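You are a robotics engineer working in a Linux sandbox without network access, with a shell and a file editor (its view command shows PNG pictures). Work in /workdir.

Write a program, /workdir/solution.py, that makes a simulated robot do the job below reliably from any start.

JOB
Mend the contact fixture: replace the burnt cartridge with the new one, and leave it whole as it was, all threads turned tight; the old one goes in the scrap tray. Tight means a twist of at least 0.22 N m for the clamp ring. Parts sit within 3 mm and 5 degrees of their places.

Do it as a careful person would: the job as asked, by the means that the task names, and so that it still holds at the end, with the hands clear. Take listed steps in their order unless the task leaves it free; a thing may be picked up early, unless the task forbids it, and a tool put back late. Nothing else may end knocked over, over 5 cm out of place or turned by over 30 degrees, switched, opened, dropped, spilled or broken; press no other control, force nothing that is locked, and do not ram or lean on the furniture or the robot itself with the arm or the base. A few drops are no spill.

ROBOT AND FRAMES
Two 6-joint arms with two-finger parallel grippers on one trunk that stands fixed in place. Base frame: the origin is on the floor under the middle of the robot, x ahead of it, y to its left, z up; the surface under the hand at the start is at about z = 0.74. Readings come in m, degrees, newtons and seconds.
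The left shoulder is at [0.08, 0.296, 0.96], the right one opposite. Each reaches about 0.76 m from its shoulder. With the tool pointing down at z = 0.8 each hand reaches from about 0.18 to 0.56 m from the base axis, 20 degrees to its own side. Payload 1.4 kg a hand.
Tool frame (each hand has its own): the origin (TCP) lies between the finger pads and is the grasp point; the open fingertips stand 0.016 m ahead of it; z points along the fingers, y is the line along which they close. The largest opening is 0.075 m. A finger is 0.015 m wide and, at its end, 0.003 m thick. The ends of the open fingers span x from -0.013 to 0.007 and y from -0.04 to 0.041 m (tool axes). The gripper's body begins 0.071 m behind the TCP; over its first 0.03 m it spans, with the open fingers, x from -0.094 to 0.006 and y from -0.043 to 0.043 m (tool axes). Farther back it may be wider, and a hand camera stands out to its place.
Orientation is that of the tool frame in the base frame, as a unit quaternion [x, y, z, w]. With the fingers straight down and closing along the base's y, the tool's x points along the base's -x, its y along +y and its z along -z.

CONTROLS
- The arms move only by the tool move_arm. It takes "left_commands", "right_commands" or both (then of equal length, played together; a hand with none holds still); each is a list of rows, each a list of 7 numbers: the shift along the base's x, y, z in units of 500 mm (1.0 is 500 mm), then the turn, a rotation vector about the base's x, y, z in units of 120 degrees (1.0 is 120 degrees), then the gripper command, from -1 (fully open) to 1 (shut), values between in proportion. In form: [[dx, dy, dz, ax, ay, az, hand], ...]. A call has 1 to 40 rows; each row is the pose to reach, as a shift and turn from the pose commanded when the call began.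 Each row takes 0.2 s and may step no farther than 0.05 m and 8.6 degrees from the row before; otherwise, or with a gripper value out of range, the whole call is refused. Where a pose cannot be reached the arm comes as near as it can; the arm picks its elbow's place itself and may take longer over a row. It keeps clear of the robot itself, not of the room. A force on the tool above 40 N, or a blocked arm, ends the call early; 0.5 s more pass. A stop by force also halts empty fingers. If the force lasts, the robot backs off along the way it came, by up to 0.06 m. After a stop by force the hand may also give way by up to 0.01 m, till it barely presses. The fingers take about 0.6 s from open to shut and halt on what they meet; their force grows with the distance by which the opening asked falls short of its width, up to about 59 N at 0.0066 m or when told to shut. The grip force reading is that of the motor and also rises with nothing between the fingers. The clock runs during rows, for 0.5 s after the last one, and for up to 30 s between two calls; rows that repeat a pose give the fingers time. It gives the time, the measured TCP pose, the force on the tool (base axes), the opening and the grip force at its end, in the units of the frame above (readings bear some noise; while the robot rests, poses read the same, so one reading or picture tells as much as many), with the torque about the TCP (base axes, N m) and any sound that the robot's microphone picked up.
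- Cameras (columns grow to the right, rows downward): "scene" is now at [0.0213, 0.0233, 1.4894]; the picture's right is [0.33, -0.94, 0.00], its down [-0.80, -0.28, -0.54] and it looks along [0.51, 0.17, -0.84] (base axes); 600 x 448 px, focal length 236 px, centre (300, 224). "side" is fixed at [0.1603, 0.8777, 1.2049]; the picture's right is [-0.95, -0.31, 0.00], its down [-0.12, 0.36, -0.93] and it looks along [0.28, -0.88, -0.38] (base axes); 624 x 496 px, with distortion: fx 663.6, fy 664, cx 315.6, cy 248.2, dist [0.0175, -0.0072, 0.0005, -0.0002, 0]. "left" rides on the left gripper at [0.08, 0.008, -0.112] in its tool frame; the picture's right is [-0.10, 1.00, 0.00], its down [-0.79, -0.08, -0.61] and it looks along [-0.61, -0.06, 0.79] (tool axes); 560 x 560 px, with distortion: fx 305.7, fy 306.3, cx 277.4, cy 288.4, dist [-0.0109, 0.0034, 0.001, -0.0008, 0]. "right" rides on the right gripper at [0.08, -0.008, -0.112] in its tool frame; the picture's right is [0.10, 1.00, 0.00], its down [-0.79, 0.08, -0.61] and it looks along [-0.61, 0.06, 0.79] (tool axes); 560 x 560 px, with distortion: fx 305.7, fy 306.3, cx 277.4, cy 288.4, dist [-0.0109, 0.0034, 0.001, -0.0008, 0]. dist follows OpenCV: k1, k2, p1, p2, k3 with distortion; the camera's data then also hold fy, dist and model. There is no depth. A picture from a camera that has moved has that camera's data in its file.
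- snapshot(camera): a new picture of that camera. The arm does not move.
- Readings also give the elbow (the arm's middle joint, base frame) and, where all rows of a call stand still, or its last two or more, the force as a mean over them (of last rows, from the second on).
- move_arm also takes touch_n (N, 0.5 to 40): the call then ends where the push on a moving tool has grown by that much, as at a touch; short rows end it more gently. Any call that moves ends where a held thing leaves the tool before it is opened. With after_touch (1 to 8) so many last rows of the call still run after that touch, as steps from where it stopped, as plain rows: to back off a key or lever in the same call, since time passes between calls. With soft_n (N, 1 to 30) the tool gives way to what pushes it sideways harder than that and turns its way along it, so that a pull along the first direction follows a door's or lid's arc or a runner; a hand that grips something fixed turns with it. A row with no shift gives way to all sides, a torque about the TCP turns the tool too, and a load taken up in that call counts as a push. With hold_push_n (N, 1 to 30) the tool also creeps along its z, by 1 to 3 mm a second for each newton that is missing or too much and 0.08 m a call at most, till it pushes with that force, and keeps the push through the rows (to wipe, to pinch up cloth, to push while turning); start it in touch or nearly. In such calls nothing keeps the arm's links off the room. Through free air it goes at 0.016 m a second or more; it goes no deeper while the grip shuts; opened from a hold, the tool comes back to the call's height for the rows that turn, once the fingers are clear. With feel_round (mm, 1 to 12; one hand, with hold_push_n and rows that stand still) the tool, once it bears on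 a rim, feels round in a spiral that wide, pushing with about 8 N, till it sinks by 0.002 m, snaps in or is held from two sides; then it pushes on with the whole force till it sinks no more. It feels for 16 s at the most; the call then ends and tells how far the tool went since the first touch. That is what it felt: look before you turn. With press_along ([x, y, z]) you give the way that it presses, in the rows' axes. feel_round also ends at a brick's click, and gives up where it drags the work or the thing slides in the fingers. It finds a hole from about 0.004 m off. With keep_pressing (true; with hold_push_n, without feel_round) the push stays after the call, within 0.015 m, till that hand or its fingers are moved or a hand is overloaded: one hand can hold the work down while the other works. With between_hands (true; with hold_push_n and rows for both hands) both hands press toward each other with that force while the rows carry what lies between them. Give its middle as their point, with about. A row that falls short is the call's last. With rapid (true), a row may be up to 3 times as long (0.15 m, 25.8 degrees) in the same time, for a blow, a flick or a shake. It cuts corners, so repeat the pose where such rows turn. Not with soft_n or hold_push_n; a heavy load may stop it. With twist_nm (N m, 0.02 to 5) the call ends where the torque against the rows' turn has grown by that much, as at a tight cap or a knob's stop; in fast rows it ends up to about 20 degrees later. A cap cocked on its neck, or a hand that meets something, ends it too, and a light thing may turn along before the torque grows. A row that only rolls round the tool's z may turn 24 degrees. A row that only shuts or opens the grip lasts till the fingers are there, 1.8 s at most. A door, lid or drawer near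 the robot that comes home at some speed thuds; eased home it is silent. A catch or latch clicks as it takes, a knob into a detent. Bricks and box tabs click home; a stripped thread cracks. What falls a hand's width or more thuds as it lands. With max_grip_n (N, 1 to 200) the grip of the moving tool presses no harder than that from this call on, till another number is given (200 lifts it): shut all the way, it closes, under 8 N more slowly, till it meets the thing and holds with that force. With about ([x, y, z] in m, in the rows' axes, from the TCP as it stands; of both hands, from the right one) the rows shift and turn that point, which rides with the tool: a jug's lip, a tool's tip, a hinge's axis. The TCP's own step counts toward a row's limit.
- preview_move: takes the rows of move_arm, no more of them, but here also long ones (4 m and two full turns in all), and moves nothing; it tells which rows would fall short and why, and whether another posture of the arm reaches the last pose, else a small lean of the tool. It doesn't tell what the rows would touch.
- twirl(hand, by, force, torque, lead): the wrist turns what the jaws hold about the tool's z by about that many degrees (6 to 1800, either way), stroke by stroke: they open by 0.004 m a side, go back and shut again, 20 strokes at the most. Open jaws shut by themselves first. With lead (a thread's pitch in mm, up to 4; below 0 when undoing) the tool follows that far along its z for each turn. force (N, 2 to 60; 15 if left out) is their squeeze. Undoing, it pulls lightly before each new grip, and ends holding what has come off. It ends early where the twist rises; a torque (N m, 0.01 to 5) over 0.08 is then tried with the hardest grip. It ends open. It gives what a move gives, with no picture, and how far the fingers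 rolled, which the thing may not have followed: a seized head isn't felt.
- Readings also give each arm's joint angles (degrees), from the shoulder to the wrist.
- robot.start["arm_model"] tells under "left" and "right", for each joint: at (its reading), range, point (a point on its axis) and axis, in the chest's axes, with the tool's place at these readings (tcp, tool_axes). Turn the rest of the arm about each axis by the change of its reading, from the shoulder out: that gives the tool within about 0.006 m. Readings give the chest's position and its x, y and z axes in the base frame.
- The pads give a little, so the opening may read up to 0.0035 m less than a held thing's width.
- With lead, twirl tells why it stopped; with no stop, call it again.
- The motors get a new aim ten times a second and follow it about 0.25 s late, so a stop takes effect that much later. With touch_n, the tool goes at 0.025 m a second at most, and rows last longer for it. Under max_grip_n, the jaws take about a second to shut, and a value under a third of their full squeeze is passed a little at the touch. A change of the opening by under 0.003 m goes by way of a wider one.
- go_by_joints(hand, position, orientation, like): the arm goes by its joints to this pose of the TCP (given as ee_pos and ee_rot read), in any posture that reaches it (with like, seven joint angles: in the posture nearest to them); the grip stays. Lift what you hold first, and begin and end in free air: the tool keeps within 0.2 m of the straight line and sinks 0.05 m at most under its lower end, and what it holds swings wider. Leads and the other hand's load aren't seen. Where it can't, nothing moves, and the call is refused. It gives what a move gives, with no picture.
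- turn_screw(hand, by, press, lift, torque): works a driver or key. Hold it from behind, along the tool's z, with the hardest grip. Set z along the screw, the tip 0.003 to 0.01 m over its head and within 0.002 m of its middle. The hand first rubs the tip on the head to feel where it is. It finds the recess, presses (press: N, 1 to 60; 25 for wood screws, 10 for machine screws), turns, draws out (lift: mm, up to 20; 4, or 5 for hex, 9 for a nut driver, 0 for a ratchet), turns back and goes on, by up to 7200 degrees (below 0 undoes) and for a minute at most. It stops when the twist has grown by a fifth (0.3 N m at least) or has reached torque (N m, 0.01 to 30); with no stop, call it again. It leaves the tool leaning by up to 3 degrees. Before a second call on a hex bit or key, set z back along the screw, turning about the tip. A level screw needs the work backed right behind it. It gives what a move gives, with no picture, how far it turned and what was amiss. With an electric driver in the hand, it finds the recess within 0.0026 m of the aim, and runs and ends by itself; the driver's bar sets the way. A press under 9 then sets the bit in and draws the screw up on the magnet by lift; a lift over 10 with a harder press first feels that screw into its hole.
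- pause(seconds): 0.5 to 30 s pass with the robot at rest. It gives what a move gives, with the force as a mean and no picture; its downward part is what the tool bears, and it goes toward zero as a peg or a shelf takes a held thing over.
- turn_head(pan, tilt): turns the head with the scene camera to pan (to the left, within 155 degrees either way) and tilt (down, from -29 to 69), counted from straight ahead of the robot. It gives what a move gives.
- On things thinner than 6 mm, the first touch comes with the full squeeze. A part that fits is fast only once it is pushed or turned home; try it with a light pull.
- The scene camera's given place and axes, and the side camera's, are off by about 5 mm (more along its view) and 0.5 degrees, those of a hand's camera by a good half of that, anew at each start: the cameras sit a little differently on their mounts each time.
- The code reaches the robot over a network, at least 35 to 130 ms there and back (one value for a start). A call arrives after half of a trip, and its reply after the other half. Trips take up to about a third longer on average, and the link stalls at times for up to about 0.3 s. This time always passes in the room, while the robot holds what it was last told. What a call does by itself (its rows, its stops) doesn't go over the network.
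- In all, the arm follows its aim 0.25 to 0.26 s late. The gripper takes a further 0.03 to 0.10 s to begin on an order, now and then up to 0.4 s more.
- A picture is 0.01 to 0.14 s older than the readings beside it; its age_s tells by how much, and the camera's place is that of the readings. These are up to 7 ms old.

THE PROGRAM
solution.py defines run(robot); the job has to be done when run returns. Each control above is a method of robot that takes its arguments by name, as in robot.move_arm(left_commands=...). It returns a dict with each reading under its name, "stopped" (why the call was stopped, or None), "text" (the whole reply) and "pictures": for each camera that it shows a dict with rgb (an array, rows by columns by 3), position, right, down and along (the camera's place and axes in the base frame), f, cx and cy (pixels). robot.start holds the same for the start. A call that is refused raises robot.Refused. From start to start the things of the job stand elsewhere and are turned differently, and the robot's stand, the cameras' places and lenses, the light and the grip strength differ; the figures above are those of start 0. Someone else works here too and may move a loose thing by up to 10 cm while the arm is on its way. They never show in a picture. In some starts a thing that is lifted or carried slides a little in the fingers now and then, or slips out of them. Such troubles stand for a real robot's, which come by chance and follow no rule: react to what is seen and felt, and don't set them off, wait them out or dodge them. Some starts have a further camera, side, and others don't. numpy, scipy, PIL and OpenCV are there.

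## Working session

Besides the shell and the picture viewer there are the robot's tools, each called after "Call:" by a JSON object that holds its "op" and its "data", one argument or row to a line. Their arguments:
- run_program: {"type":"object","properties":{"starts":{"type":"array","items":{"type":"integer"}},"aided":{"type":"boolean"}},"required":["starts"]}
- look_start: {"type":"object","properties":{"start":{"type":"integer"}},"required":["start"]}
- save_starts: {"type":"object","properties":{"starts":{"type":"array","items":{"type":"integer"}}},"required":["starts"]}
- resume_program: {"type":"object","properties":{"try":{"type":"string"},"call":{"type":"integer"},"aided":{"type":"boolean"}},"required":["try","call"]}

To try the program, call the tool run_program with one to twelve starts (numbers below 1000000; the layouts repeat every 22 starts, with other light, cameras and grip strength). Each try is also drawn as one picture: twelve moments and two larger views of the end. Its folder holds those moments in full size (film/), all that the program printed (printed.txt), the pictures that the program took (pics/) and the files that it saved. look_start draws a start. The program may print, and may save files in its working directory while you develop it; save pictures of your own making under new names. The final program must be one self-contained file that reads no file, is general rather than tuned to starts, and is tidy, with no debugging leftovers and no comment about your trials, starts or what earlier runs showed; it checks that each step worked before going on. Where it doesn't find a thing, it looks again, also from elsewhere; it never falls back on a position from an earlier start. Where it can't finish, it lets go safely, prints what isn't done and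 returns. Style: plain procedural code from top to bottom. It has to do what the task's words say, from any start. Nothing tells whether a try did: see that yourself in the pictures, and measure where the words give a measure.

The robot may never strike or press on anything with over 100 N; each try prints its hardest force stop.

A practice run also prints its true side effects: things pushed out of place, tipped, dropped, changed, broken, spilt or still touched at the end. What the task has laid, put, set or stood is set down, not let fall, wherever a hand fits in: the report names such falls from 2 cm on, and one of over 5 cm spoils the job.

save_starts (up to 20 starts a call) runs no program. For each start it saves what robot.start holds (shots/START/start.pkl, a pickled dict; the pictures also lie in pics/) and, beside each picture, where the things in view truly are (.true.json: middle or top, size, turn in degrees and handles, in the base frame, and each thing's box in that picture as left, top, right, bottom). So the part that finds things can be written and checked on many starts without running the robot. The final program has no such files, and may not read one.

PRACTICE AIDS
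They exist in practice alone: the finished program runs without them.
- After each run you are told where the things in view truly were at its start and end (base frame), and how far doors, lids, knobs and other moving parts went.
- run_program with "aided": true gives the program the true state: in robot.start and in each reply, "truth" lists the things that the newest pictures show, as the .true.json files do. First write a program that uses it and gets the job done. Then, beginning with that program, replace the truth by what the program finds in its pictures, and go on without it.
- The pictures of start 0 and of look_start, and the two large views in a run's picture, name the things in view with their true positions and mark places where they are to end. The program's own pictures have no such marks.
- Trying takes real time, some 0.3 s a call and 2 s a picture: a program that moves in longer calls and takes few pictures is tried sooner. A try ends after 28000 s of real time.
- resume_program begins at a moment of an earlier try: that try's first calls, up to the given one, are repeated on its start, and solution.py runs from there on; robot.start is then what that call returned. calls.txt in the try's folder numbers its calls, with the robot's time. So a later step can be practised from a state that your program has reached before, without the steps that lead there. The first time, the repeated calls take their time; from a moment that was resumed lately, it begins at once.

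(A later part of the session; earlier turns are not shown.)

```bash
cd /workdir && cat src/a_base.py src/b_arm.py
```

```text
import types

import cv2
import numpy as np
from scipy.ndimage import map_coordinates
from scipy.spatial.transform import Rotation

UP = np.array([0.0, 0.0, 1.0])
JOINTS = [0, 1, 3, 4, 5, 6]
BENCH = 0.74

S = types.SimpleNamespace()


class Trouble(Exception):
    """A step cannot be finished."""


class Mishap(Trouble):
    """A step went wrong in a way that another try may mend."""


# ---------------------------------------------------------------- poses and cameras

def pose(position, rotation=np.eye(3)):
    T = np.eye(4)
    T[:3, :3], T[:3, 3] = rotation, position
    return T


def turn(vector):
    """The rotation matrix of a rotation vector in radians."""
    return cv2.Rodrigues(np.asarray(vector, float))[0]


def turn_vector(R):
    return Rotation.from_matrix(R).as_rotvec()


def inverse(T):
    return pose(-T[:3, :3].T @ T[:3, 3], T[:3, :3].T)


def apply(T, points):
    return points @ T[:3, :3].T + T[:3, 3]


def nudged(T, step):
    """T shifted by step[:3] and turned in place by step[3:]."""
    return pose(T[:3, 3] + step[:3], turn(step[3:6]) @ T[:3, :3])


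def step_between(A, B):
    return np.r_[B[:3, 3] - A[:3, 3], turn_vector(B[:3, :3] @ A[:3, :3].T)]


def shifted(T, shift):
    return pose(T[:3, 3] + shift, T[:3, :3])


def about(point, vector):
    """The motion that turns by a rotation vector about a point."""
    R = turn(vector)
    return pose(point - R @ point, R)


def unit(v):
    return v / np.linalg.norm(v, axis=-1, keepdims=True)


def level(yaw):
    return np.array([np.cos(np.radians(yaw)), np.sin(np.radians(yaw)), 0.0])


def bearing(v):
    return np.degrees(np.arctan2(v[1], v[0]))


def apart(a, b):
    """The distance in plan."""
    return np.linalg.norm((a - b)[..., :2], axis=-1)


def tilt(T):
    return np.degrees(np.arccos(np.clip(T[2, 2], -1, 1)))


def over(point, height):
    """The point at this height above the bench."""
    return np.array([point[0], point[1], BENCH + height])


def tool_pose(position, yaw, lean):
    """Fingers down, leaning forward by lean degrees toward the heading yaw."""
    R = turn(UP * np.radians(yaw)) @ turn([0, -np.radians(lean), 0]) @ np.diag([-1.0, 1, -1])
    return pose(position, R)


def camera_pose(picture):
    axes = np.array([picture["right"], picture["down"], picture["along"]]).T
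    return pose(picture["position"], Rotation.from_matrix(axes).as_matrix())


def lens(picture):
    K = np.array([[picture["f"], 0, picture["cx"]], [0, picture.get("fy", picture["f"]), picture["cy"]], [0, 0, 1.0]])
    return K, np.array(picture.get("dist", np.zeros(5)), float)


def project(picture, camera, points):
    K, (k1, k2, p1, p2, k3) = lens(picture)
    P = (points - camera[:3, 3]) @ camera[:3, :3]
    depth = np.maximum(P[..., 2], 1e-3)
    x, y = np.clip(P[..., 0] / depth, -2, 2), np.clip(P[..., 1] / depth, -2, 2)
    r = x * x + y * y
    return np.stack([K[0, 0] * (x * k + 2 * p1 * x * y + p2 * (r + 2 * x * x)) + K[0, 2],
                     K[1, 1] * (y * k + p1 * (r + 2 * y * y) + 2 * p2 * x * y) + K[1, 2]], -1)


def rays(picture, camera, pixels):
    flat = cv2.undistortPoints(np.asarray(pixels, float).reshape(-1, 1, 2), *lens(picture))[:, 0]
    return unit(np.c_[flat, np.ones(len(flat))]) @ camera[:3, :3].T


def at_height(picture, camera, pixels, z):
    """Where the rays through the pixels meet the level z."""
    d = rays(picture, camera, pixels)
    return camera[:3, 3] + d * ((z - camera[2, 3]) / np.minimum(d[:, 2], -1e-3))[:, None]


# ---------------------------------------------------------------- the arms

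def read_pose(arm):
    return pose(S.now[arm.name + "_ee_pos"], Rotation.from_quat(S.now[arm.name + "_ee_rot"]).as_matrix())


def read_joints(arm):
    return np.radians(S.now[arm.name + "_joint angles"])[JOINTS]


def opening(arm):
    return S.now[arm.name + "_gripper_width"]


def new_arm(name):
    model, picture = S.now["arm_model"][name], S.robot.start["pictures"][name]
    chest = pose(S.now["chest position"], np.array(S.now["chest axes"]).T)
    arm = types.SimpleNamespace(name=name, side=1 if name == "left" else -1, grip=-1.0, held=None, sightings=[],
                                errors=np.zeros(9), play=np.zeros(6), sag=np.zeros(6), white=None)
    arm.axes = unit(np.array(model["axis"])[JOINTS]) @ chest[:3, :3].T
    arm.points = apply(chest, np.array(model["point"])[JOINTS])
    arm.rest, arm.limits = np.radians(model["at"])[JOINTS], np.radians(model["range"])[JOINTS]
    arm.rest_pose = chest @ pose(model["tcp"], Rotation.from_matrix(np.array(model["tool_axes"]).T).as_matrix())
    arm.aim = arm.reading = arm.pose = read_pose(arm)
    arm.mount = arm.given_mount = inverse(arm.aim) @ camera_pose(picture)
    return arm


def other(arm):
    return S.left if arm is S.right else S.right


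def outward(arm, point):
    """The heading from the shoulder to a point."""
    return bearing(point - arm.points[0])


def forward(arm, q):
    """The tool's pose at these joint angles, and its Jacobian."""
    T, axes, points = np.eye(4), [], []
    for axis, point, angle in zip(arm.axes, arm.points, q - arm.rest):
        axes.append(T[:3, :3] @ axis)
        points.append(apply(T, point))
        T = T @ about(point, axis * angle)
    T = T @ arm.rest_pose
    return T, np.vstack([np.cross(axes, T[:3, 3] - np.array(points)).T, np.array(axes).T])


def joints_for(arm, T):
    """The joint angles for a pose, and whether they reach it."""
    q = np.array([np.radians(outward(arm, T[:3, 3])) * arm.axes[0][2], 0.6, 1.4, 0.8, np.pi / 2, 0])
    for _ in range(30):
        at, J = forward(arm, q)
        miss = step_between(at, T)
        if np.abs(miss).max() < 2e-5:
            return q, True
        step = np.linalg.solve(J.T @ J + 1e-5 * np.eye(6), J.T @ miss)
        q = np.clip(q + step * min(1, 0.4 / np.abs(step).max()), *arm.limits.T)
    return q, False


def strain(arm, T):
    """How hard a pose is for the arm: 0 with the elbow well bent, endless where it is out of reach."""
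    q, reached = joints_for(arm, T)
    elbow = np.degrees(q[2])
    return max(65 - elbow, 0) if reached and elbow > 35 and np.abs(q[:, None] - arm.limits).min() > 0.1 else np.inf


def distortion(arm, q, errors):
    """The motion from the tool's pose as read to its true pose."""
    return pose(errors[6:]) @ forward(arm, q + errors[:6])[0] @ inverse(forward(arm, q)[0])


def note_reading(arm, reading):
    """Keeps the true poses of the tool and of what it holds up to date."""
    arm.reading = reading
    arm.pose = nudged(distortion(arm, read_joints(arm), arm.errors) @ reading, arm.play)
    if arm.held:
        arm.held.place = arm.pose @ arm.in_hand


def aim_for(arm, T):
    """The pose to command so that the tool truly gets to T."""
    T = nudged(T, -arm.play)
    q = joints_for(arm, shifted(T, -arm.errors[6:]))[0] - arm.errors[:6]
    return nudged(inverse(distortion(arm, q, arm.errors)) @ T, arm.sag)


def learn_errors(arm, truth):
    """Fits the joints' offsets to all sightings; what is left of the newest is the joints' play."""
    q = read_joints(arm)
    unlike = [sighting for sighting in arm.sightings if np.abs(sighting[0] - q).max() > 0.06]
    arm.sightings = unlike[-24:] + [(q, arm.reading, truth)]
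    weights = 1 / np.array([0.0015] * 3 + [0.005] * 3)
    prior = 1 / np.array([0.035] * 6 + [0.015, 0.015, 0.008])
    for _ in range(2):
        rows, misses = [np.diag(prior)], [-arm.errors * prior]
        for angles, read, seen in arm.sightings:
            rows.append(np.c_[forward(arm, angles + arm.errors[:6])[1], np.eye(6)[:, :3]] * weights[:, None])
            misses.append(step_between(distortion(arm, angles, arm.errors) @ read, seen) * weights)
        arm.errors = arm.errors + np.linalg.lstsq(np.vstack(rows), np.concatenate(misses), rcond=None)[0]
    arm.play = step_between(distortion(arm, q, arm.errors) @ arm.reading, truth)
    note_reading(arm, arm.reading)


def eased(count):
    share = np.arange(1, count + 1) / count
    return share - 0.3 * np.sin(2 * np.pi * share) / (2 * np.pi)


def between(A, B, stride=0.025, swing=6.0):
    """Poses from A (left out) to B, eased at both ends."""
    step = step_between(A, B)
    rows = 1.3 * max(np.linalg.norm(step[:3]) / stride, np.degrees(np.linalg.norm(step[3:])) / swing, 0.1)
    return [nudged(A, step * share) for share in eased(int(np.ceil(rows)))]


def shaken(arm, aim):
    """Poses that swing each joint less and less about its place, which frees it from its friction."""
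    q, reached = joints_for(arm, aim)
    if not reached:
        return [aim]
    back = inverse(forward(arm, q)[0])
    swing = np.radians([0.5, 0.5, 0.6, 0.7, 0.7, 0.7])
    shares = [1, -0.88, 0.77, -0.67, 0.58, -0.5, 0.42, -0.34, 0.25, -0.15]
    return [forward(arm, q + swing * share)[0] @ back @ aim for share in shares] + [aim]


def send(arm, aims, **options):
    """One call through commanded poses; gives why it was stopped, if it was."""
    steps = [step_between(arm.aim, aim) for aim in aims]
    rows = [[*map(float, s[:3] / 0.5), *map(float, np.degrees(s[3:]) / 120), arm.grip] for s in steps]
    reply = S.robot.move_arm(**{arm.name + "_commands": rows}, **options)
    S.now.update(reply)
    for each in (S.left, S.right):
        note_reading(each, read_pose(each))
    arm.aim = arm.reading if reply["stopped"] else aims[-1]
    dev_sent(arm, aims, options, reply)  #D
    return reply["stopped"]


def play(arm, aims, **options):
    """Takes the tool through commanded poses, and minds that nothing stops it or slips away."""
    for first in range(0, len(aims), 40):
        stopped = send(arm, aims[first:first + 40], **options)
        if arm.held and opening(arm) < arm.held.width - 0.005:
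            raise Mishap(f"the {arm.held.name} slipped out of the fingers")
        if stopped:
            raise Mishap(f"the {arm.name} arm was {stopped}")


def move(arm, *goals, stride=0.025, settle=False):
    """Takes the tool through true poses."""
    aims = [arm.aim]
    for goal in goals:
        aims += between(aims[-1], aim_for(arm, goal), stride)
    play(arm, aims[1:] + (shaken(arm, aims[-1]) if settle else []))
    if settle:
        arm.sag += 0.6 * (np.clip(step_between(arm.reading, arm.aim), -0.012, 0.012) - arm.sag)


def set_jaws(arm, width, force=200):
    """Opens or shuts the fingers, and waits till they are there or press on something."""
    arm.grip = float(np.clip(1 - 2 * width / 0.075, -1, 1))
    for _ in range(5):
        stopped = send(arm, [arm.aim] * 2, max_grip_n=force)
        pressing = opening(arm) > width and S.now[arm.name + "_grip_force"] > 0.7 * min(force, 45)
        dev_log("  jaws", st(arm)) if not (pressing or abs(opening(arm) - width) < 0.004) else None  #D
        if not stopped and (pressing or abs(opening(arm) - width) < 0.004):
            return
```

```bash
cd /workdir && cat src/c_see.py src/d_parts.py
```

```text
# ---------------------------------------------------------------- fitting outlines to pictures

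def segment(a, b, count, bright):
    """Points on a straight edge, with its direction and the way toward its brighter side."""
    a, b = np.array(a, float), np.array(b, float)
    share = (np.arange(count)[:, None] + 0.5) / count
    return np.stack([a + (b - a) * share, np.tile(unit(b - a), (count, 1)), np.tile(bright, (count, 1))], 1)


def circle(centre, radius, count, brighter=1):
    angle = np.arange(count) * 2 * np.pi / count
    out = np.c_[np.cos(angle), np.sin(angle), 0 * angle]
    return np.stack([centre + radius * out, np.cross(UP, out), out * brighter], 1)


def placed(T, edges):
    return np.stack([apply(T, edges[:, 0]), edges[:, 1] @ T[:3, :3].T, edges[:, 2] @ T[:3, :3].T], 1)


def in_picture(picture, camera, edges):
    """The edge points' pixels and their normals there."""
    pixels = project(picture, camera, edges[:, 0])
    along = project(picture, camera, edges[:, 0] + 1e-4 * edges[:, 1]) - pixels
    across = project(picture, camera, edges[:, 0] + 1e-4 * edges[:, 2]) - pixels
    normals = np.c_[-along[:, 1], along[:, 0]] / (np.linalg.norm(along, axis=1, keepdims=True) + 1e-12)
    return pixels, normals * np.sign((normals * across).sum(1, keepdims=True))


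def sample(image, pixels):
    return map_coordinates(image, [pixels[..., 1], pixels[..., 0]], order=1, mode="nearest")


def find_edges(image, pixels, normals, reach):
    """Where along each normal a grey image rises most or a colour image changes most, and by how much."""
    offsets = np.arange(-reach - 1, reach + 1.01, 0.5)
    at = pixels[:, None] + normals[:, None] * offsets[:, None]
    profile = np.stack([sample(layer, at) for layer in np.moveaxis(np.atleast_3d(image), 2, 0)], -1)
    slope = profile[:, 2:] - profile[:, :-2]
    slope = slope[..., 0] if image.ndim == 2 else np.linalg.norm(slope, axis=2)
    best, row = np.argmax(slope[:, 1:-1], 1) + 1, np.arange(len(pixels))
    before, peak, after = slope[row, best - 1], slope[row, best], slope[row, best + 1]
    fine = np.clip(0.5 * (before - after) / np.minimum(before - 2 * peak + after, -1e-6), -1, 1)
    return pixels + normals * (offsets[best + 1] + 0.5 * fine)[:, None], peak * ((peak >= before) & (peak >= after))


def best_shifts(image, pixels, normals, reach, cap, count=1, blur=2.0):
    """The shifts in the picture that lay an outline best on the image's edges."""
    soft = cv2.GaussianBlur(image, (0, 0), blur)
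    gx, gy = cv2.Sobel(soft, -1, 1, 0) / 8, cv2.Sobel(soft, -1, 0, 1) / 8
    steps = np.arange(-reach, reach + 1, 2)
    shifts = np.stack(np.meshgrid(steps, steps), -1).reshape(-1, 2)
    at = np.round(pixels + shifts[:, None]).astype(int)
    x, y = np.clip(at[..., 0], 0, image.shape[1] - 1), np.clip(at[..., 1], 0, image.shape[0] - 1)
    score = np.clip(gx[y, x] * normals[:, 0] + gy[y, x] * normals[:, 1], -cap, cap).sum(1)
    best = []
    for _ in range(count):
        best.append(shifts[score.argmax()])
        score[np.abs(shifts - best[-1]).max(1) < 8] = -np.inf
    return best


def refine(misses, softness):
    """The step that makes the misses least. Outliers are discounted, but not the last six, which hold the guess."""
    step = np.zeros(6)
    base = misses(step)
    slopes = np.array([(misses(1e-5 * e) - base) / 1e-5 for e in np.eye(6)]).T
    for round_number in range(8):
        weights = 1 / np.sqrt(1 + ((base + slopes @ step) / (softness * (3 if round_number < 2 else 1))) ** 2)
        weights[-6:] = 1
        step = np.linalg.lstsq(slopes * weights[:, None], -base * weights, rcond=None)[0]
    return step


# ---------------------------------------------------------------- views from the hands

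def gripper_hulls(arm, width=None):
    """Convex pieces of a gripper in its tool frame: two for each finger, then its body and its camera."""
    half, hulls = (width or opening(arm)) / 2, []
    tip = [(0.007, 0, 0.014), (0.007, 0.002, 0.014), (0.0076, 0.005, -0.008), (-0.0085, 0, 0.010), (-0.02, 0, -0.005)]
    root = [(0.0076, 0, -0.01), (0.0076, 0.005, -0.01), (0.0076, 0.027, -0.062), (0.0076, 0, -0.07), (-0.08, 0, -0.07), (-0.02, 0, -0.005)]
    for side in (1, -1):
        hulls += [np.array([(x, side * (half + y), z) for x, y, z in corners]) for corners in (tip, root)]
    box = np.array([(x, y, z) for x in (-1, 1) for y in (-1, 1) for z in (-1, 1)])
    return hulls + [box * [0.05, 0.055, 0.025] + [-0.044, 0, -0.096], box * 0.015 + arm.given_mount[:3, 3]]


def gripper_mask(view):
    """The pixels that a gripper hides, with the picture's border."""
    arm, picture = view.arm, view.picture
    mask = np.zeros(view.rgb.shape[:2], np.uint8)
    own = [apply(arm.pose, hull) for hull in gripper_hulls(arm)[:4]]
    for hull in own + [apply(other(arm).pose, hull) for hull in gripper_hulls(other(arm))]:
        if apply(inverse(view.camera), hull)[:, 2].min() > 0.02:
            cv2.fillConvexPoly(mask, cv2.convexHull(np.round(project(picture, view.camera, hull)).astype(np.int32)), 1)
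    mask[int(project(picture, arm.mount, np.array([0.007, 0, -0.058]))[1]):] = 1
    mask[[0, -1]] = mask[:, [0, -1]] = 1
    return cv2.dilate(mask, np.ones((7, 7), np.uint8)).astype(np.float32)


def new_view(arm):
    reply = S.robot.snapshot(camera=arm.name)
    dev_snapped(reply)  #D
    picture = reply["pictures"][arm.name]
    note_reading(arm, camera_pose(picture) @ inverse(arm.given_mount))
    view = types.SimpleNamespace(arm=arm, picture=picture, camera=arm.pose @ arm.mount, sure=False)
    view.rgb = cv2.GaussianBlur(picture["rgb"].astype(np.float32), (0, 0), 0.6)
    view.mask = gripper_mask(view)
    return view


def behind_cylinder(points, eye, T, radius, low, high):
    """Which points a cylinder about the z axis of T hides from the eye."""
    P, E = apply(inverse(T), points), apply(inverse(T), eye)
    d = E - P
    a, b, c = (d[:, :2] ** 2).sum(1) + 1e-12, (d[:, :2] * P[:, :2]).sum(1), (P[:, :2] ** 2).sum(1) - radius ** 2
    root = np.sqrt(np.maximum(b * b - a * c, 0))
    ends = (np.array([[low], [high]]) - P[:, 2]) / np.where(np.abs(d[:, 2]) < 1e-9, 1e-9, d[:, 2])
    enter = np.maximum(np.maximum((-b - root) / a, ends.min(0)), 0)
    return enter < np.minimum(np.minimum((-b + root) / a, ends.max(0)), 1)


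def in_sight(view, camera, points, without=None):
    """Which points nothing known hides."""
    seen = sample(view.mask, project(view.picture, camera, points)) < 0.1
    cylinders = [(S.fix, 0.0175, 0.033, 0.0493)] + ([(S.fix, 0.026, 0.007, 0.033)] if without else [])
    for part in S.parts:
        if part is not without and part.place is not None:
            cylinders += [(part.place, radius + 0.001, low, high) for radius, low, high in part.solids]
    for cylinder in cylinders:
        seen &= ~behind_cylinder(points, camera[:3, 3], *cylinder)
    return seen


def finger_edges(width):
    edges = []
    for side in (1, -1):
        def y(beyond):
            return side * (width / 2 + beyond)
        edges += [segment((0.0071, y(0.0006), 0.0132), (0.0071, y(0.002), 0.0132), 4, (0, 0, 1)),
                  segment((0.0071, y(0.00174), 0.014), (0.0076, y(0.00424), -0.002), 10, (0, side, 0)),
                  segment((0.0076, y(0.00718), -0.016), (0.0076, y(0.01552), -0.036), 12, (0, side, 0)),
                  segment((-0.0085, y(-0.00046), 0.010), (-0.0337, y(0.00067), -0.02), 12, (0, -side, 0))]
    return np.vstack(edges)


def fit_mount(view):
    """Where the camera truly sits on the gripper, from the outline of the open fingers, and how well that fits."""
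    picture, given = view.picture, view.arm.given_mount
    image, edges = 40 * np.log(view.rgb.mean(2) + 15), finger_edges(opening(view.arm))
    shift = best_shifts(image, *in_picture(picture, given, edges), 22, 2.0)[0]
    mount = shifted(given, -given[:3, :2] @ shift * 0.13 / picture["f"])
    for reach in (8, 5, 3, 2):
        pixels, normals = in_picture(picture, mount, edges)
        found, steep = find_edges(image, pixels, normals, reach)

        def misses(step):
            off = ((project(picture, nudged(mount, step), edges[:, 0]) - found) * normals).sum(1)
            return np.r_[off[steep > 5], step_between(given, nudged(mount, step)) * 100]
        step = refine(misses, reach / 4)
        share = (np.abs(misses(step)[:-6]) < 0.8).sum() / len(edges)
        mount = nudged(mount, step)
    return mount, share


def fixture_edges(view, camera, with_marks):
    """The edge points of the fixture's plate, screws and label that the camera sees."""
    eye, edges = apply(inverse(S.fix), camera[:3, 3]), []
    for sign in (1, -1):
        x, z = (0.0376, 0) if sign * eye[0] > 0.038 else (0.03787, 0.007)
        edges.append(segment((sign * x, -0.045, z), (sign * x, 0.045, z), 30, (sign, 0, 0)))
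        y, z = (0.04764, 0) if sign * eye[1] > 0.048 else (0.04782, 0.007)
        edges.append(segment((-0.035, sign * y, z), (0.035, sign * y, z), 24, (0, sign, 0)))
    if with_marks:
        edges += [circle(np.array([x, y, 0.0089]), 0.004, 12, -1) for x in (-0.027, 0.027) for y in (-0.037, 0.037)]
    low = np.vstack(edges)
    way = low[:, 0] + (eye - low[:, 0]) * np.linspace(0.01, 0.4, 40)[:, None, None]
    edges = [low[~((np.abs(way[..., :2]) < 0.0235).all(2) & (way[..., 2] < 0.034)).any(0)]]
    if with_marks and eye[0] < -0.06:
        x, y, z0, z1 = -0.02208, 0.01925, 0.01303, 0.02811
        edges += [segment((x, -0.018, z0), (x, 0.018, z0), 12, (0, 0, 1)), segment((x, -0.018, z1), (x, 0.018, z1), 12, (0, 0, -1)),
                  segment((x, y, 0.015), (x, y, 0.026), 5, (0, -1, 0)), segment((x, -y, 0.015), (x, -y, 0.026), 5, (0, 1, 0))]
    edges = placed(S.fix, np.vstack(edges))
    return edges[in_sight(view, camera, edges[:, 0])]


def fit_fixture(view, rough):
    """The camera's pose by the fixture's outline, with the number and the share of the edge points that fit."""
    picture, image, guess = view.picture, view.rgb.mean(2), view.camera
    weights = np.repeat([40, 15] if rough else [200, 80], 3)
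    edges, best = fixture_edges(view, guess, False), (guess, 0, 0)
    if len(edges) < 25:
        return best
    pixels, normals = in_picture(picture, guess, edges)
    for shift in best_shifts(np.log(image + 10), pixels, normals, 60 if rough else 16, 0.1, 3, 2.5):
        before, after = rays(picture, guess, [pixels.mean(0), pixels.mean(0) + shift])
        fit = nudged(guess, np.r_[0, 0, 0, np.cross(after, before)])
        for window in (9, 7, 5, 3, 2, 1.5)[0 if rough else 2:]:
            edges = fixture_edges(view, fit, window <= 5)
            at, across = in_picture(picture, fit, edges)
            found, steep = find_edges(image, at, across, window)

            def misses(step):
                off = ((project(picture, nudged(fit, step), edges[:, 0]) - found) * across).sum(1)
                return np.r_[off[steep > 3], step_between(guess, nudged(fit, step)) * weights]
            step = refine(misses, window / 5)
            count = (np.abs(misses(step)[:-6]) < 0.7).sum()
            fit = nudged(fit, step)
        if count > best[1]:
            best = fit, count, count / len(edges)
        if best[2] > 0.85:
            break
    return best


def look(arm):
    """A new view. Where the fixture shows in it, that tells where the hand truly is."""
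    view = new_view(arm)
    camera, count, share = fit_fixture(view, len(arm.sightings) < 3)
    dev_look(view, camera, count, share)  #D
    view.sure = count >= 80 and share > 0.72
    if view.sure:
        view.camera = camera
        learn_errors(arm, camera @ inverse(arm.mount))
        view.mask = gripper_mask(view)
    dev_keep(view)  #D
    return view


# ---------------------------------------------------------------- the loose things

def blue(rgb):
    return rgb[..., 2] - 1.9 * rgb[..., 0]


def brass(rgb):
    return (rgb[..., 0] + rgb[..., 1]) / 2 - 1.2 * rgb[..., 2]


def red(rgb):
    return rgb[..., 0] - 0.65 * (rgb[..., 1] + rgb[..., 2])


def dark(rgb):
    return -rgb[..., 2]


def new_part(name, colour, tint, **sizes):
    """A round part. Its frame has its origin in the middle of its foot and z along its axis; sizes come in mm.

    solids (radius, from, to) are its body; sides, feet and tops make its outline; marks are circles on its top.
    It is gripped at the height grasp, where it is width wide, and its foot is seat above the bench when it is in place.
    Its tint covers about patch by patch, at the height patch_height.
    """
    part = types.SimpleNamespace(name=name, colour=colour, tint=tint, place=None, seated=False)
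    vars(part).update({key: np.array(size) / 1000 for key, size in sizes.items()})
    part.height, part.radius = part.solids[:, 2].max(), part.solids[:, 0].max()
    return part


def name_things():
    cartridge = dict(solids=[(8, 0, 34), (2, 34, 41)], sides=[(8, 2, 32)], feet=[(7.8, 0.2)], tops=[(7.4, 33.7)], marks=[],
                     grasp=33.5, width=16, mouth=50, seat=34, patch=23, patch_height=18)
    S.old = new_part("burnt cartridge", dark, (0.35, 0.3), **cartridge)
    S.new = new_part("new cartridge", brass, (0.28, 0.78), **cartridge)
    S.barrel = new_part("guide barrel", red, (0.65, 0.06), solids=[(16.5, 0, 3), (12, 3, 48)], sides=[(12, 8, 45)],
                        feet=[(16.5, 0)], tops=[(11.5, 47.5)], marks=[(8.95, 48), (-5.82, 48)],
                        grasp=36, width=24, mouth=68, seat=50, patch=10, patch_height=48)
    S.ring = new_part("clamp ring", blue, (-0.57, -0.53), solids=[(22.4, 0, 17)], sides=[(22.4, 1.5, 15.5)],
                      feet=[(22.1, 0.3)], tops=[(21.9, 16.7)], marks=[(12.8, 17)],
                      grasp=17, width=44.5, mouth=87, seat=42, patch=38, patch_height=10)
    S.parts = [S.old, S.new, S.barrel, S.ring]
    S.tray = types.SimpleNamespace(name="scrap tray", tint=(1.22, 0.16), size=(0.1, 0.13), height=0.028, floor=0.004, place=None)
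    S.holder = types.SimpleNamespace(name="spares holder", tint=(0.83, 0.91), size=(0.042, 0.076), height=0.018, place=None)


def part_edges(view, part, T):
    """The part's edge points in view, and for each whether the part's colour tells its two sides apart."""
    eye = view.camera[:3, 3]
    local = apply(inverse(T), eye)
    toward, distance = unit(local * [1, 1, 0]), np.hypot(*local[:2])
    outline, marks = [], []
    for radius, low, high in part.sides:
        lead = min(radius / distance, 0.99)
        for side in (1, -1):
            out = toward * lead + side * np.cross(UP, toward) * np.sqrt(1 - lead ** 2)
            outline.append(segment(radius * out + UP * low, radius * out + UP * high, int((high - low) / 0.0016), -out))
    for circles, sign in ((part.feet, 1), (part.tops, -1)):
        for radius, z in circles:
            rim = circle(UP * z, radius, int(12 + radius * 1800), -1)
            facing = sign * np.sign(local[2] - z) * (rim[:, 0] @ toward / radius - min(radius / distance, 0.99))
            outline.append(rim[facing > 0.12])
    for radius, z in part.marks:
        if local[2] > z + 0.25 * distance:
            marks.append(circle(UP * z, abs(radius), int(12 + abs(radius) * 1800), -np.sign(radius)))
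    edges = placed(T, np.vstack(outline + marks))
    coloured = (np.arange(len(edges)) < sum(map(len, outline))) != (part is S.barrel)
    seen = in_sight(view, view.camera, edges[:, 0], part)
    for radius, low, high in part.solids:
        seen &= ~behind_cylinder(edges[:, 0], eye, T, radius - 0.0012, low + 0.0008, high - 0.0008)
    return edges[seen], coloured[seen]


def fit_part(views, part, guess, spread, reach=16):
    """The part's pose from a guess that may be off by spread (three shifts, three turns), and how well it fits."""
    weights = 1.5 / np.array(spread)
    images = [part.colour(view.rgb) for view in views]
    rows, shifts = [np.diag(weights[:3])], [np.zeros(3)]
    for view, image in zip(views, images):
        edges, coloured = part_edges(view, part, guess)
        if coloured.sum() >= 10:
            shifts += best_shifts(image, *in_picture(view.picture, view.camera, edges[coloured]), reach, 6.0, 1, 1.2)
            probes = project(view.picture, view.camera, edges[coloured, 0].mean(0) + 1e-3 * np.eye(4)[:, :3])
            rows.append((probes[:3] - probes[3]).T / 1e-3)
    if len(rows) == 1:
        return guess, 0
    fit = shifted(guess, np.linalg.lstsq(np.vstack(rows), np.concatenate(shifts), rcond=None)[0])
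    for window in (6, 4, 2.5, 1.5, 1.5):
        matches, telling, total = [], [], 0
        for view, image in zip(views, images):
            edges, coloured = part_edges(view, part, fit)
            at, across = in_picture(view.picture, view.camera, edges)
            found, steep = find_edges(image, at, across, window)
            changed, strong = find_edges(view.rgb, at, across, window)
            found[~coloured] = changed[~coloured]
            good = np.where(coloured, steep > 5, (strong > 6) & (window < 3))
            matches.append((view, apply(inverse(fit), edges[good, 0]), found[good], across[good]))
            telling.append(coloured[good])
            total += coloured.sum()

        def misses(step):
            moved = nudged(fit, step)
            off = [((project(view.picture, view.camera, apply(moved, points)) - found) * across).sum(1)
                   for view, points, found, across in matches]
            return np.concatenate(off + [step_between(guess, moved) * weights])
        step = refine(misses, window / 4)
        close = np.abs(misses(step)[:-6]) < 0.8
        fit = nudged(fit, step)
    return fit, (close & np.concatenate(telling)).sum() / max(total, 25)


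def tinted(view, tint, tolerance):
    """The pixels of a tint, which is the log of red over green and of green over blue, relative to the mat."""
    logs = np.log((view.rgb + 8) / (view.arm.white + 8))
    off = np.hypot(logs[..., 0] - logs[..., 1] - tint[0], logs[..., 1] - logs[..., 2] - tint[1])
    return ((off < tolerance) & (view.mask == 0)).astype(np.uint8)


def on_bench(point):
    """Whether a point lies in the part of the bench where the hands work."""
    return 0.22 < point[0] < 0.68 and min(apart(point, arm.points[0]) for arm in (S.left, S.right)) < 0.64


def patches(view, part, height):
    """Where patches of the part's tint and size lie if they are this high above the bench."""
    _, _, stats, centres = cv2.connectedComponentsWithStats(tinted(view, part.tint, 0.27))
    points = at_height(view.picture, view.camera, centres, BENCH + height)
    sizes = np.sqrt(stats[:, 4]) * np.linalg.norm(points - view.camera[:3, 3], axis=1) / view.picture["f"] / part.patch
    return [point for point, size in zip(points[1:], sizes[1:]) if 0.4 < size < 1.6 and on_bench(point)]


def spot_part(view, part):
    """Looks for a part that stands on the bench; tells whether it is there."""
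    doubt = 0.0007 if view.sure else 0.0025
    spread, fits = [0.02, 0.02, doubt, 0.02, 0.02, 0.02], []
    for point in patches(view, part, part.patch_height):
        fit, share = fit_part([view], part, pose(over(point, 0)), spread)
        dev_part(view, part, fit, share, "spot")  #D
        if share > 0.55:
            fits.append((share - (0 if part.place is None else apart(fit[:3, 3], part.place[:3, 3])), fit))
    if fits:
        part.place = pose(max(fits, key=lambda scored: scored[0])[1][:3, 3])
    return bool(fits)


def spot_box(view, box):
    """Looks for the tray or the holder; tells whether it is there."""
    mask = cv2.morphologyEx(tinted(view, box.tint, 0.3), cv2.MORPH_CLOSE, np.ones((5, 5), np.uint8))
    pieces = [piece[:, 0] for piece in cv2.findContours(mask, cv2.RETR_EXTERNAL, cv2.CHAIN_APPROX_NONE)[0] if len(piece) > 30]
    pieces = [at_height(view.picture, view.camera, piece, BENCH + box.height / 2) for piece in pieces]
    pieces = sorted((piece for piece in pieces if on_bench(piece.mean(0))), key=lambda piece: -np.ptp(piece, axis=0).sum())
    if not pieces:
        return False
    outline = np.vstack([piece for piece in pieces if apart(piece.mean(0), pieces[0].mean(0)) < box.size[1]])
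    middle, sides, angle = cv2.minAreaRect(outline[:, :2].astype(np.float32))
    excess = np.sort(sides) - box.size
    dev_box(box, middle, excess)  #D
    if excess.min() < -0.012 or excess.max() > 0.05:
        return False
    box.place = pose(over(middle, 0), turn(UP * np.radians(angle + (90 if sides[0] > sides[1] else 0))))
    return True
```

```bash
cd /workdir && cat src/e_move.py src/f_job.py
```

```text
# ---------------------------------------------------------------- moving among the things

def room(points, without=None):
    """The least gap between some points and the bench or anything known to stand on it."""
    things = [(S.fix, (0.076, 0.096), 0, 0.009), (S.fix, (0.044, 0.044), 0, 0.033), (S.fix, (0, 0), 0.017, 0.05)]
    things += [(box.place, box.size, 0, box.height) for box in (S.tray, S.holder) if box.place is not None]
    for part in S.parts:
        if part is not without and part.place is not None:
            things += [(part.place, (0, 0), radius, high) for radius, _, high in part.solids]
    gap = points[:, 2].min() - BENCH
    for T, size, radius, top in things:
        local = apply(inverse(T), points)
        beside = np.linalg.norm(np.maximum(np.abs(local[:, :2]) - np.array(size) / 2, 0), axis=1) - radius
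        gap = min(gap, np.maximum(beside, local[:, 2] - top).min())
    return gap


def gripper_points(arm, width=None):
    hulls = gripper_hulls(arm, width)
    return np.vstack(hulls + [(hull + np.roll(hull, 1, 0)) / 2 for hull in hulls])


def travel(arm, goal, settle=False):
    """Takes the tool to a goal, no higher over the things on its way than it has to."""
    points = gripper_points(arm)
    if arm.held:
        points = np.vstack([points, apply(arm.in_hand, np.vstack([circle(0, arm.held.radius, 12)[:, 0], [0, 0, 0]]))])
    for height in np.arange(min(arm.pose[2, 3], goal[2, 3]), BENCH + 0.3, 0.006):
        A, B = (shifted(T, UP * max(height - T[2, 3], 0)) for T in (arm.pose, goal))
        if room(np.vstack([apply(T, points) for T in [A] + between(A, B, 0.012)]), arm.held) > 0.016:
            break
    corners = [A] * int(A[2, 3] > arm.pose[2, 3] + 0.001) + [B] * int(B[2, 3] > goal[2, 3] + 0.001)
    move(arm, *corners, goal, stride=0.018 if arm.held else 0.03, settle=settle)


def glide(arm, goal):
    """Straight to a goal in short moves, each of which makes up for what the arm trailed before."""
    start, way, lag = arm.pose, step_between(arm.pose, goal), np.zeros(6)
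    count = int(np.ceil(np.linalg.norm(way[:3]) / 0.007))
    for number in range(1, count + 1):
        target = nudged(start, way * number / count)
        move(arm, nudged(target, lag), stride=0.006)
        dev_note("glide", arm, target)  #D
        lag = np.clip(lag + 0.6 * step_between(arm.pose, target), -0.007, 0.007)


def bear_down(arm, farthest):
    """Lowers the tool till what it holds bears lightly on something."""
    lowest = arm.pose[2, 3] - farthest
    while arm.pose[2, 3] > lowest:
        before = arm.reading[2, 3]
        play(arm, between(arm.aim, shifted(arm.aim, -0.004 * UP), 0.003))
        if arm.reading[2, 3] - arm.aim[2, 3] > 0.008 and before - arm.reading[2, 3] < 0.001:
            return
    raise Mishap(f"the {arm.held.name} found nothing to stand on")


def go_home(arm):
    travel(arm, tool_pose([0.3, arm.side * 0.3, BENCH + 0.21], -arm.side * 15, 15))


def go_watch(arm):
    """Puts a hand where its camera sees the fixture from the side."""
    heading = outward(arm, S.fix[:3, 3])
    travel(arm, tool_pose(over(S.fix[:3, 3] - 0.15 * level(heading), 0.14), heading, 35))


def grasp_pose(part, heading, lean, place=None):
    point = apply(part.place if place is None else place, UP * part.grasp)
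    return tool_pose(point - 0.004 * level(heading), heading, lean)


def carrying_pose(arm, point):
    """The tool's pose that has the held part upright with its foot at a point."""
    T = pose(point) @ inverse(arm.in_hand)
    return about(point, UP * np.radians(outward(arm, point) + 90 - bearing(T[:3, 1]))) @ T


def choose_grip(part, goal, arms):
    """The hand, heading and lean with which a part is best taken from where it is to a goal."""
    options = []
    for arm in arms:
        fingers = gripper_points(arm, part.width + 0.03)
        for lean in (22, 27, 32, 38, 44, 50):
            there = grasp_pose(part, outward(arm, goal), lean, pose(goal))
            cost = lean + max(strain(arm, there), strain(arm, shifted(there, 0.04 * UP))) + 20 * apart(goal, arm.points[0])
            for swing in (0, 20, -20, 40, -40, 60, -60) if cost < np.inf else ():
                heading = outward(arm, part.place[:3, 3]) + swing
                T = grasp_pose(part, heading, lean)
                sight = np.linspace(apply(part.place, UP * 0.008), (T @ arm.mount)[:3, 3], 20)
                effort = max(strain(arm, T), strain(arm, shifted(T, 0.05 * UP))) + 0.1 * abs(swing)
                risk = 3000 * max(0.012 - room(apply(T, fingers), part), 0) + 8 * (room(sight, part) < 0.004)
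                options.append((cost + effort + risk, arm, heading, lean))
    if not options or min(option[0] for option in options) == np.inf:
        raise Trouble(f"the {part.name} is out of reach")
    return min(options, key=lambda option: option[0])[1:]


def free_spot(arm, part):
    """A clear place on the bench in front of the fixture."""
    centre, options = S.fix[:3, 3], []
    others = [thing.place[:3, 3] for thing in S.parts if thing.place is not None and not thing.seated and thing is not part]
    for distance in (0.11, 0.13, 0.15, 0.18):
        for swing in range(-100, 101, 10):
            heading = outward(arm, centre) + swing
            point = over(centre - distance * level(heading), 0)
            if point[0] > 0.3 and point[0] < centre[0] - 0.04 and apart(point, arm.points[0]) > 0.3:
                gap = room(np.vstack([point + 0.017 * UP + [0, 0, 1e-9]]), part)
                near = min([apart(point, place) for place in others] + [1])
                boxes = min([apart(point, box.place[:3, 3]) - box.size[1] / 2 for box in (S.tray, S.holder) if box.place is not None] + [1])
                options.append((distance + 0.0005 * abs(swing) + 5 * max(0.095 - near, 0) + 5 * max(0.075 - boxes, 0), tuple(point)))
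    return np.array(min(options)[1])


# ---------------------------------------------------------------- getting to know the scene

def calibrate_camera(arm):
    """Finds how a hand's camera sits, with the open fingers in front of the plain mat."""
    set_jaws(arm, 0.075)
    fits = []
    for x, y, heading in ((0.27, 0.29, 20), (0.25, 0.24, -10), (0.26, 0.33, 40)):
        move(arm, tool_pose([x, arm.side * y, BENCH + 0.17], arm.side * heading, -3))
        fits.append(fit_mount(new_view(arm)))
        dev_log("mount", arm.name, mm(step_between(arm.given_mount, fits[-1][0])), fits[-1][1])  #D
        if fits[-1][1] > 0.88:
            break
    arm.mount = max(fits, key=lambda fit: fit[1])[0]


def lookouts(arm):
    """Poses from which a hand's camera overlooks the bench."""
    return [tool_pose([x, arm.side * y, BENCH + height], arm.side * heading, lean) for x, y, height, heading, lean in
            ((0.32, 0.18, 0.27, 0, 16), (0.38, 0.27, 0.25, -25, 24), (0.27, 0.2, 0.25, 0, 3), (0.36, 0.32, 0.24, 15, 18))]


def mat_colour(view):
    grid = np.stack(np.meshgrid(np.arange(0.33, 0.56, 0.01), np.arange(-0.35, 0.35, 0.01), BENCH), -1).reshape(-1, 3)
    pixels = project(view.picture, view.camera, grid)
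    x, y = np.round(pixels[sample(view.mask, pixels) < 0.1]).astype(int).T
    colours = view.rgb[y, x]
    return np.median(colours[colours.sum(1) > np.percentile(colours.sum(1), 40)], 0)


def seat(part, height=None):
    part.place, part.seated = pose(over(S.fix[:3, 3], part.seat if height is None else height)), True


def set_fixture(point, yaw):
    S.fix = pose(over(point, 0), turn(UP * np.radians(yaw)))
    for part in (S.old, S.barrel, S.ring):
        seat(part)


def spot_fixture(view):
    """Looks for the fixture under anything of the clamp ring's blue; tells whether it is there."""
    for point in patches(view, S.ring, 0.052):
        for yaw in (0, 20, -20, 40, -40, 60, -60, 80, -80):
            set_fixture(point, yaw)
            camera, count, share = fit_fixture(view, True)
            dev_log("fixture?", point, yaw, count, round(share, 2))  #D
            if count >= 80 and share > 0.7:
                found = view.camera @ inverse(camera) @ S.fix
                set_fixture(found[:3, 3], bearing(found[:3, 0]))
                return True
    return False


def find_fixture():
    for left, right in zip(lookouts(S.left), lookouts(S.right)):
        move(S.left, left)
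        move(S.right, right)
        views = [new_view(S.left), new_view(S.right)]
        for view in views:
            view.arm.white = mat_colour(view)
        if any(spot_fixture(view) for view in views):
            return
    raise Trouble("the fixture is not to be seen")


def calibrate_arm(arm):
    """Learns how a hand's readings err, by looking at the fixture from several sides."""
    go_home(other(arm))
    centre = S.fix[:3, 3]
    swings = (0, 45, -45) if arm is S.worker else (0, 25, -25)
    for swing, back, height in [(0, 0.11, 0.18)] + [(swing, 0.035, 0.15) for swing in swings]:
        heading = outward(arm, centre) + swing
        poses = [tool_pose(over(centre - back * level(heading), height), heading, lean) for lean in (22, 30, 38, 46)]
        move(arm, min(poses, key=lambda T: strain(arm, T)))
        look(arm)
    if len(arm.sightings) < 3:
        raise Trouble(f"the {arm.name} hand's camera does not make out the fixture")


def spot(view, thing):
    return spot_box(view, thing) if thing is S.tray or thing is S.holder else spot_part(view, thing)


def search(thing):
    """Looks for a loose thing from one lookout after the other."""
    for number in range(4):
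        for arm in (S.left, S.right):
            if not arm.held:
                travel(arm, lookouts(arm)[number])
                if spot(look(arm), thing):
                    return
    raise Trouble(f"the {thing.name} is not to be seen")


def survey():
    for arm in (S.left, S.right):
        calibrate_camera(arm)
    find_fixture()
    S.worker = min(S.right, S.left, key=lambda arm: apart(S.fix[:3, 3], arm.points[0]))
    for arm in (S.left, S.right):
        view = look(arm)
        for thing in (S.tray, S.holder, S.new):
            spot(view, thing)
    for thing in (S.tray, S.new):
        if thing.place is None:
            search(thing)
    calibrate_arm(other(S.worker))
    calibrate_arm(S.worker)


# ---------------------------------------------------------------- taking and putting down

def see_again(arm, part):
    """Makes sure that a part on the bench is still where it was taken to be."""
    view, before = look(arm), part.place[:3, 3]
    if not part.seated and not (spot_part(view, part) and apart(before, part.place[:3, 3]) < 0.015):
        raise Mishap(f"the {part.name} is not where it was")


def reach_round(arm, part, heading, lean):
    """Brings the open fingers round a part."""
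    set_jaws(arm, part.width + 0.028)
    clear = max(top_of_stack() if part.seated else 0, part.place[2, 3] + part.height) + 0.035
    goal = grasp_pose(part, heading, lean)
    travel(arm, shifted(goal, UP * (clear - goal[2, 3])))
    see_again(arm, part)
    move(arm, shifted(grasp_pose(part, heading, lean), UP * (clear - 0.012 - goal[2, 3])), stride=0.015)
    for _ in range(4):
        move(arm, grasp_pose(part, heading, lean), stride=0.012, settle=True)
        see_again(arm, part)
        dev_note("reach", arm, grasp_pose(part, heading, lean))  #D
        if np.abs(step_between(arm.pose, grasp_pose(part, heading, lean))[:3]).max() < 0.0017:
            break


def top_of_stack():
    return max([BENCH + 0.05] + [part.place[2, 3] + part.height for part in S.parts if part.seated])


def grip(arm, part, force=45):
    set_jaws(arm, 0, force)
    dev_log("gripped", part.name, st(arm))  #D
    if not -0.004 < opening(arm) - part.width < 0.002:
        raise Mishap(f"the fingers missed the {part.name}")


def take(arm, part):
    """Notes that the fingers hold a part, in the middle between them."""
    arm.held, arm.in_hand, part.seated = part, inverse(arm.pose) @ part.place, False
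    arm.in_hand[1, 3] -= apply(arm.in_hand, UP * part.grasp)[1]


def let_go(arm):
    """Takes the push off, opens the fingers and lifts them clear."""
    part = arm.held
    play(arm, between(arm.aim, arm.reading, 0.004))
    arm.held, arm.sag = None, np.zeros(6)
    set_jaws(arm, part.width + 0.028)
    top = max(part.place[2, 3] + part.height, top_of_stack() if apart(part.place[:3, 3], S.fix[:3, 3]) < 0.03 else 0)
    move(arm, shifted(arm.pose, UP * (top + 0.04 - arm.pose[2, 3])), stride=0.015)


def lift_off(arm, part):
    """Lifts a gripped part straight off the fixture."""
    take(arm, part)
    glide(arm, shifted(arm.pose, UP * (top_of_stack() + 0.004 - part.place[2, 3])))
    look(arm)


def set_down(arm, point):
    part = arm.held
    travel(arm, carrying_pose(arm, point + 0.02 * UP))
    move(arm, carrying_pose(arm, point + 0.006 * UP), stride=0.006)
    bear_down(arm, 0.025)
    dev_note("down", arm, carrying_pose(arm, point))  #D
    let_go(arm)
    part.place = pose([*part.place[:2, 3], point[2]])


def pick_up(part, goal):
    """Picks a part up from the bench, to take it to a goal; gives the hand that has it."""
    arm, heading, lean = choose_grip(part, goal, (S.left, S.right))
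    dev_log("grip", part.name, arm.name, round(heading - outward(arm, part.place[:3, 3])), lean)  #D
    go_home(other(arm))
    reach_round(arm, part, heading, lean)
    grip(arm, part)
    take(arm, part)
    move(arm, shifted(arm.pose, 0.025 * UP), stride=0.008)
    return arm


# ---------------------------------------------------------------- the ring

def ring_pose(arm, swing):
    return grasp_pose(S.ring, outward(arm, S.fix[:3, 3]) + swing, 24)


def sweep(arm, start, end, pull=0.0, **options):
    """Swings the tool about the fixture's axis, aiming higher than the ring by pull."""
    count = int(np.ceil(abs(end - start) / 6.3))
    goals = [shifted(ring_pose(arm, start + (end - start) * share), UP * pull * min(1, 6 * share)) for share in eased(count)]
    aims = [aim_for(arm, goal) for goal in goals]
    play(arm, between(arm.aim, aims[0], 0.01, 8) + aims[1:], **options)


def unscrew_ring():
    arm, ring = S.worker, S.ring
    reach_round(arm, ring, outward(arm, S.fix[:3, 3]) - 60, 24)
    for _ in range(20):
        grip(arm, ring)
        sweep(arm, -60, 60)
        seat(ring, ring.place[2, 3] - BENCH + 0.0005)
        before = arm.pose[2, 3]
        move(arm, shifted(ring_pose(arm, 60), 0.015 * UP), stride=0.006)
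        dev_log("stroke rise", round(1000 * (arm.pose[2, 3] - before), 1), st(arm))  #D
        if arm.pose[2, 3] - before > 0.005:
            ring.place = shifted(ring.place, UP * (arm.pose[2, 3] - before))
            return
        move(arm, ring_pose(arm, 60), stride=0.01)
        set_jaws(arm, ring.width + 0.022)
        sweep(arm, 60, -60)
    raise Trouble("the clamp ring does not come loose")


def take_ring_off():
    unscrew_ring()
    look(S.worker)
    lift_off(S.worker, S.ring)
    set_down(S.worker, free_spot(S.worker, S.ring))
    see_again(S.worker, S.ring)


def take_barrel_off():
    arm = S.worker
    reach_round(arm, S.barrel, outward(arm, S.fix[:3, 3]), 24)
    grip(arm, S.barrel)
    look(arm)
    lift_off(arm, S.barrel)
    set_down(arm, free_spot(arm, S.barrel))
    see_again(arm, S.barrel)


def scrap_old():
    arm, heading, lean = choose_grip(S.old, S.tray.place[:3, 3], (S.left, S.right))
    dev_log("grip old", arm.name, round(heading - outward(arm, S.fix[:3, 3])), lean)  #D
    go_home(other(arm))
    reach_round(arm, S.old, heading, lean)
    grip(arm, S.old)
    look(arm)
    lift_off(arm, S.old)
    travel(arm, carrying_pose(arm, over(S.tray.place[:3, 3], 0.045)))
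    spot_box(look(arm), S.tray)
    set_down(arm, over(S.tray.place[:3, 3], S.tray.floor))
    look(arm)


# ---------------------------------------------------------------- putting parts onto the fixture

def measure_held(arm):
    """Finds how the part sits in the fingers, from both hands' cameras."""
    part, views = arm.held, [look(arm), look(other(arm))]
    fit, share = fit_part(views, part, part.place, [0.004] * 3 + [0.05] * 3)
    dev_part(views, part, fit, share, "held")  #D
    if share > 0.5:
        arm.in_hand = inverse(arm.pose) @ fit
        part.place = fit


def foot(part):
    """How high a part's foot is above the bench."""
    return part.place[2, 3] - BENCH


def line_up(arm, point):
    for _ in range(3):
        move(arm, carrying_pose(arm, point), stride=0.008, settle=True)
        look(arm)
        dev_note("line", arm, carrying_pose(arm, point))  #D
        if apart(arm.held.place[:3, 3], point) < 0.0011:
            break


def bring(part):
    """Fetches a part and holds it over the fixture, with the other hand watching."""
    arm = pick_up(part, over(S.fix[:3, 3], top_of_stack() - BENCH))
    travel(arm, carrying_pose(arm, over(S.fix[:3, 3], top_of_stack() - BENCH + 0.012)), settle=True)
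    go_watch(other(arm))
    return arm


def enter(arm, centre):
    """Lowers the held part till it has passed the rim that it must get over or into."""
    part = arm.held
    hover = over(centre, part.mouth + 0.005)
    for _ in range(10):
        measure_held(arm)
        line_up(arm, hover)
        move(arm, carrying_pose(arm, over(centre - 0.0006 * level(outward(arm, centre)), part.mouth - 0.009)), stride=0.004)
        dev_log("  entered?", dev_foot(part), st(arm))  #D
        if foot(part) > part.mouth - 0.003:
            play(arm, shaken(arm, arm.aim))
            dev_log("  shaken", dev_foot(part), st(arm))  #D
        if foot(part) < part.mouth - 0.003:
            return
        glide(arm, carrying_pose(arm, hover))
    raise Trouble(f"the {part.name} does not go on")


def check_seated(part):
    """Looks from both hands whether a part stands in its place on the fixture."""
    seat(part)
    views = [look(S.left), look(S.right)]
    fit, share = fit_part(views, part, part.place, [0.002, 0.002, 0.004, 0.03, 0.03, 0.03])
    dev_part(views, part, fit, share, "seated")  #D
    if share > 0.5:
        part.place = fit


def put_on(part, centre):
    arm = bring(part)
    enter(arm, centre)
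    glide(arm, carrying_pose(arm, over(S.fix[:3, 3], part.seat + 0.004)))
    bear_down(arm, 0.015)
    dev_log("  down", dev_foot(part), st(arm))  #D
    let_go(arm)
    check_seated(part)


def begin(robot):
    S.robot, S.now = robot, dict(robot.start)
    S.left, S.right = new_arm("left"), new_arm("right")
    name_things()
```

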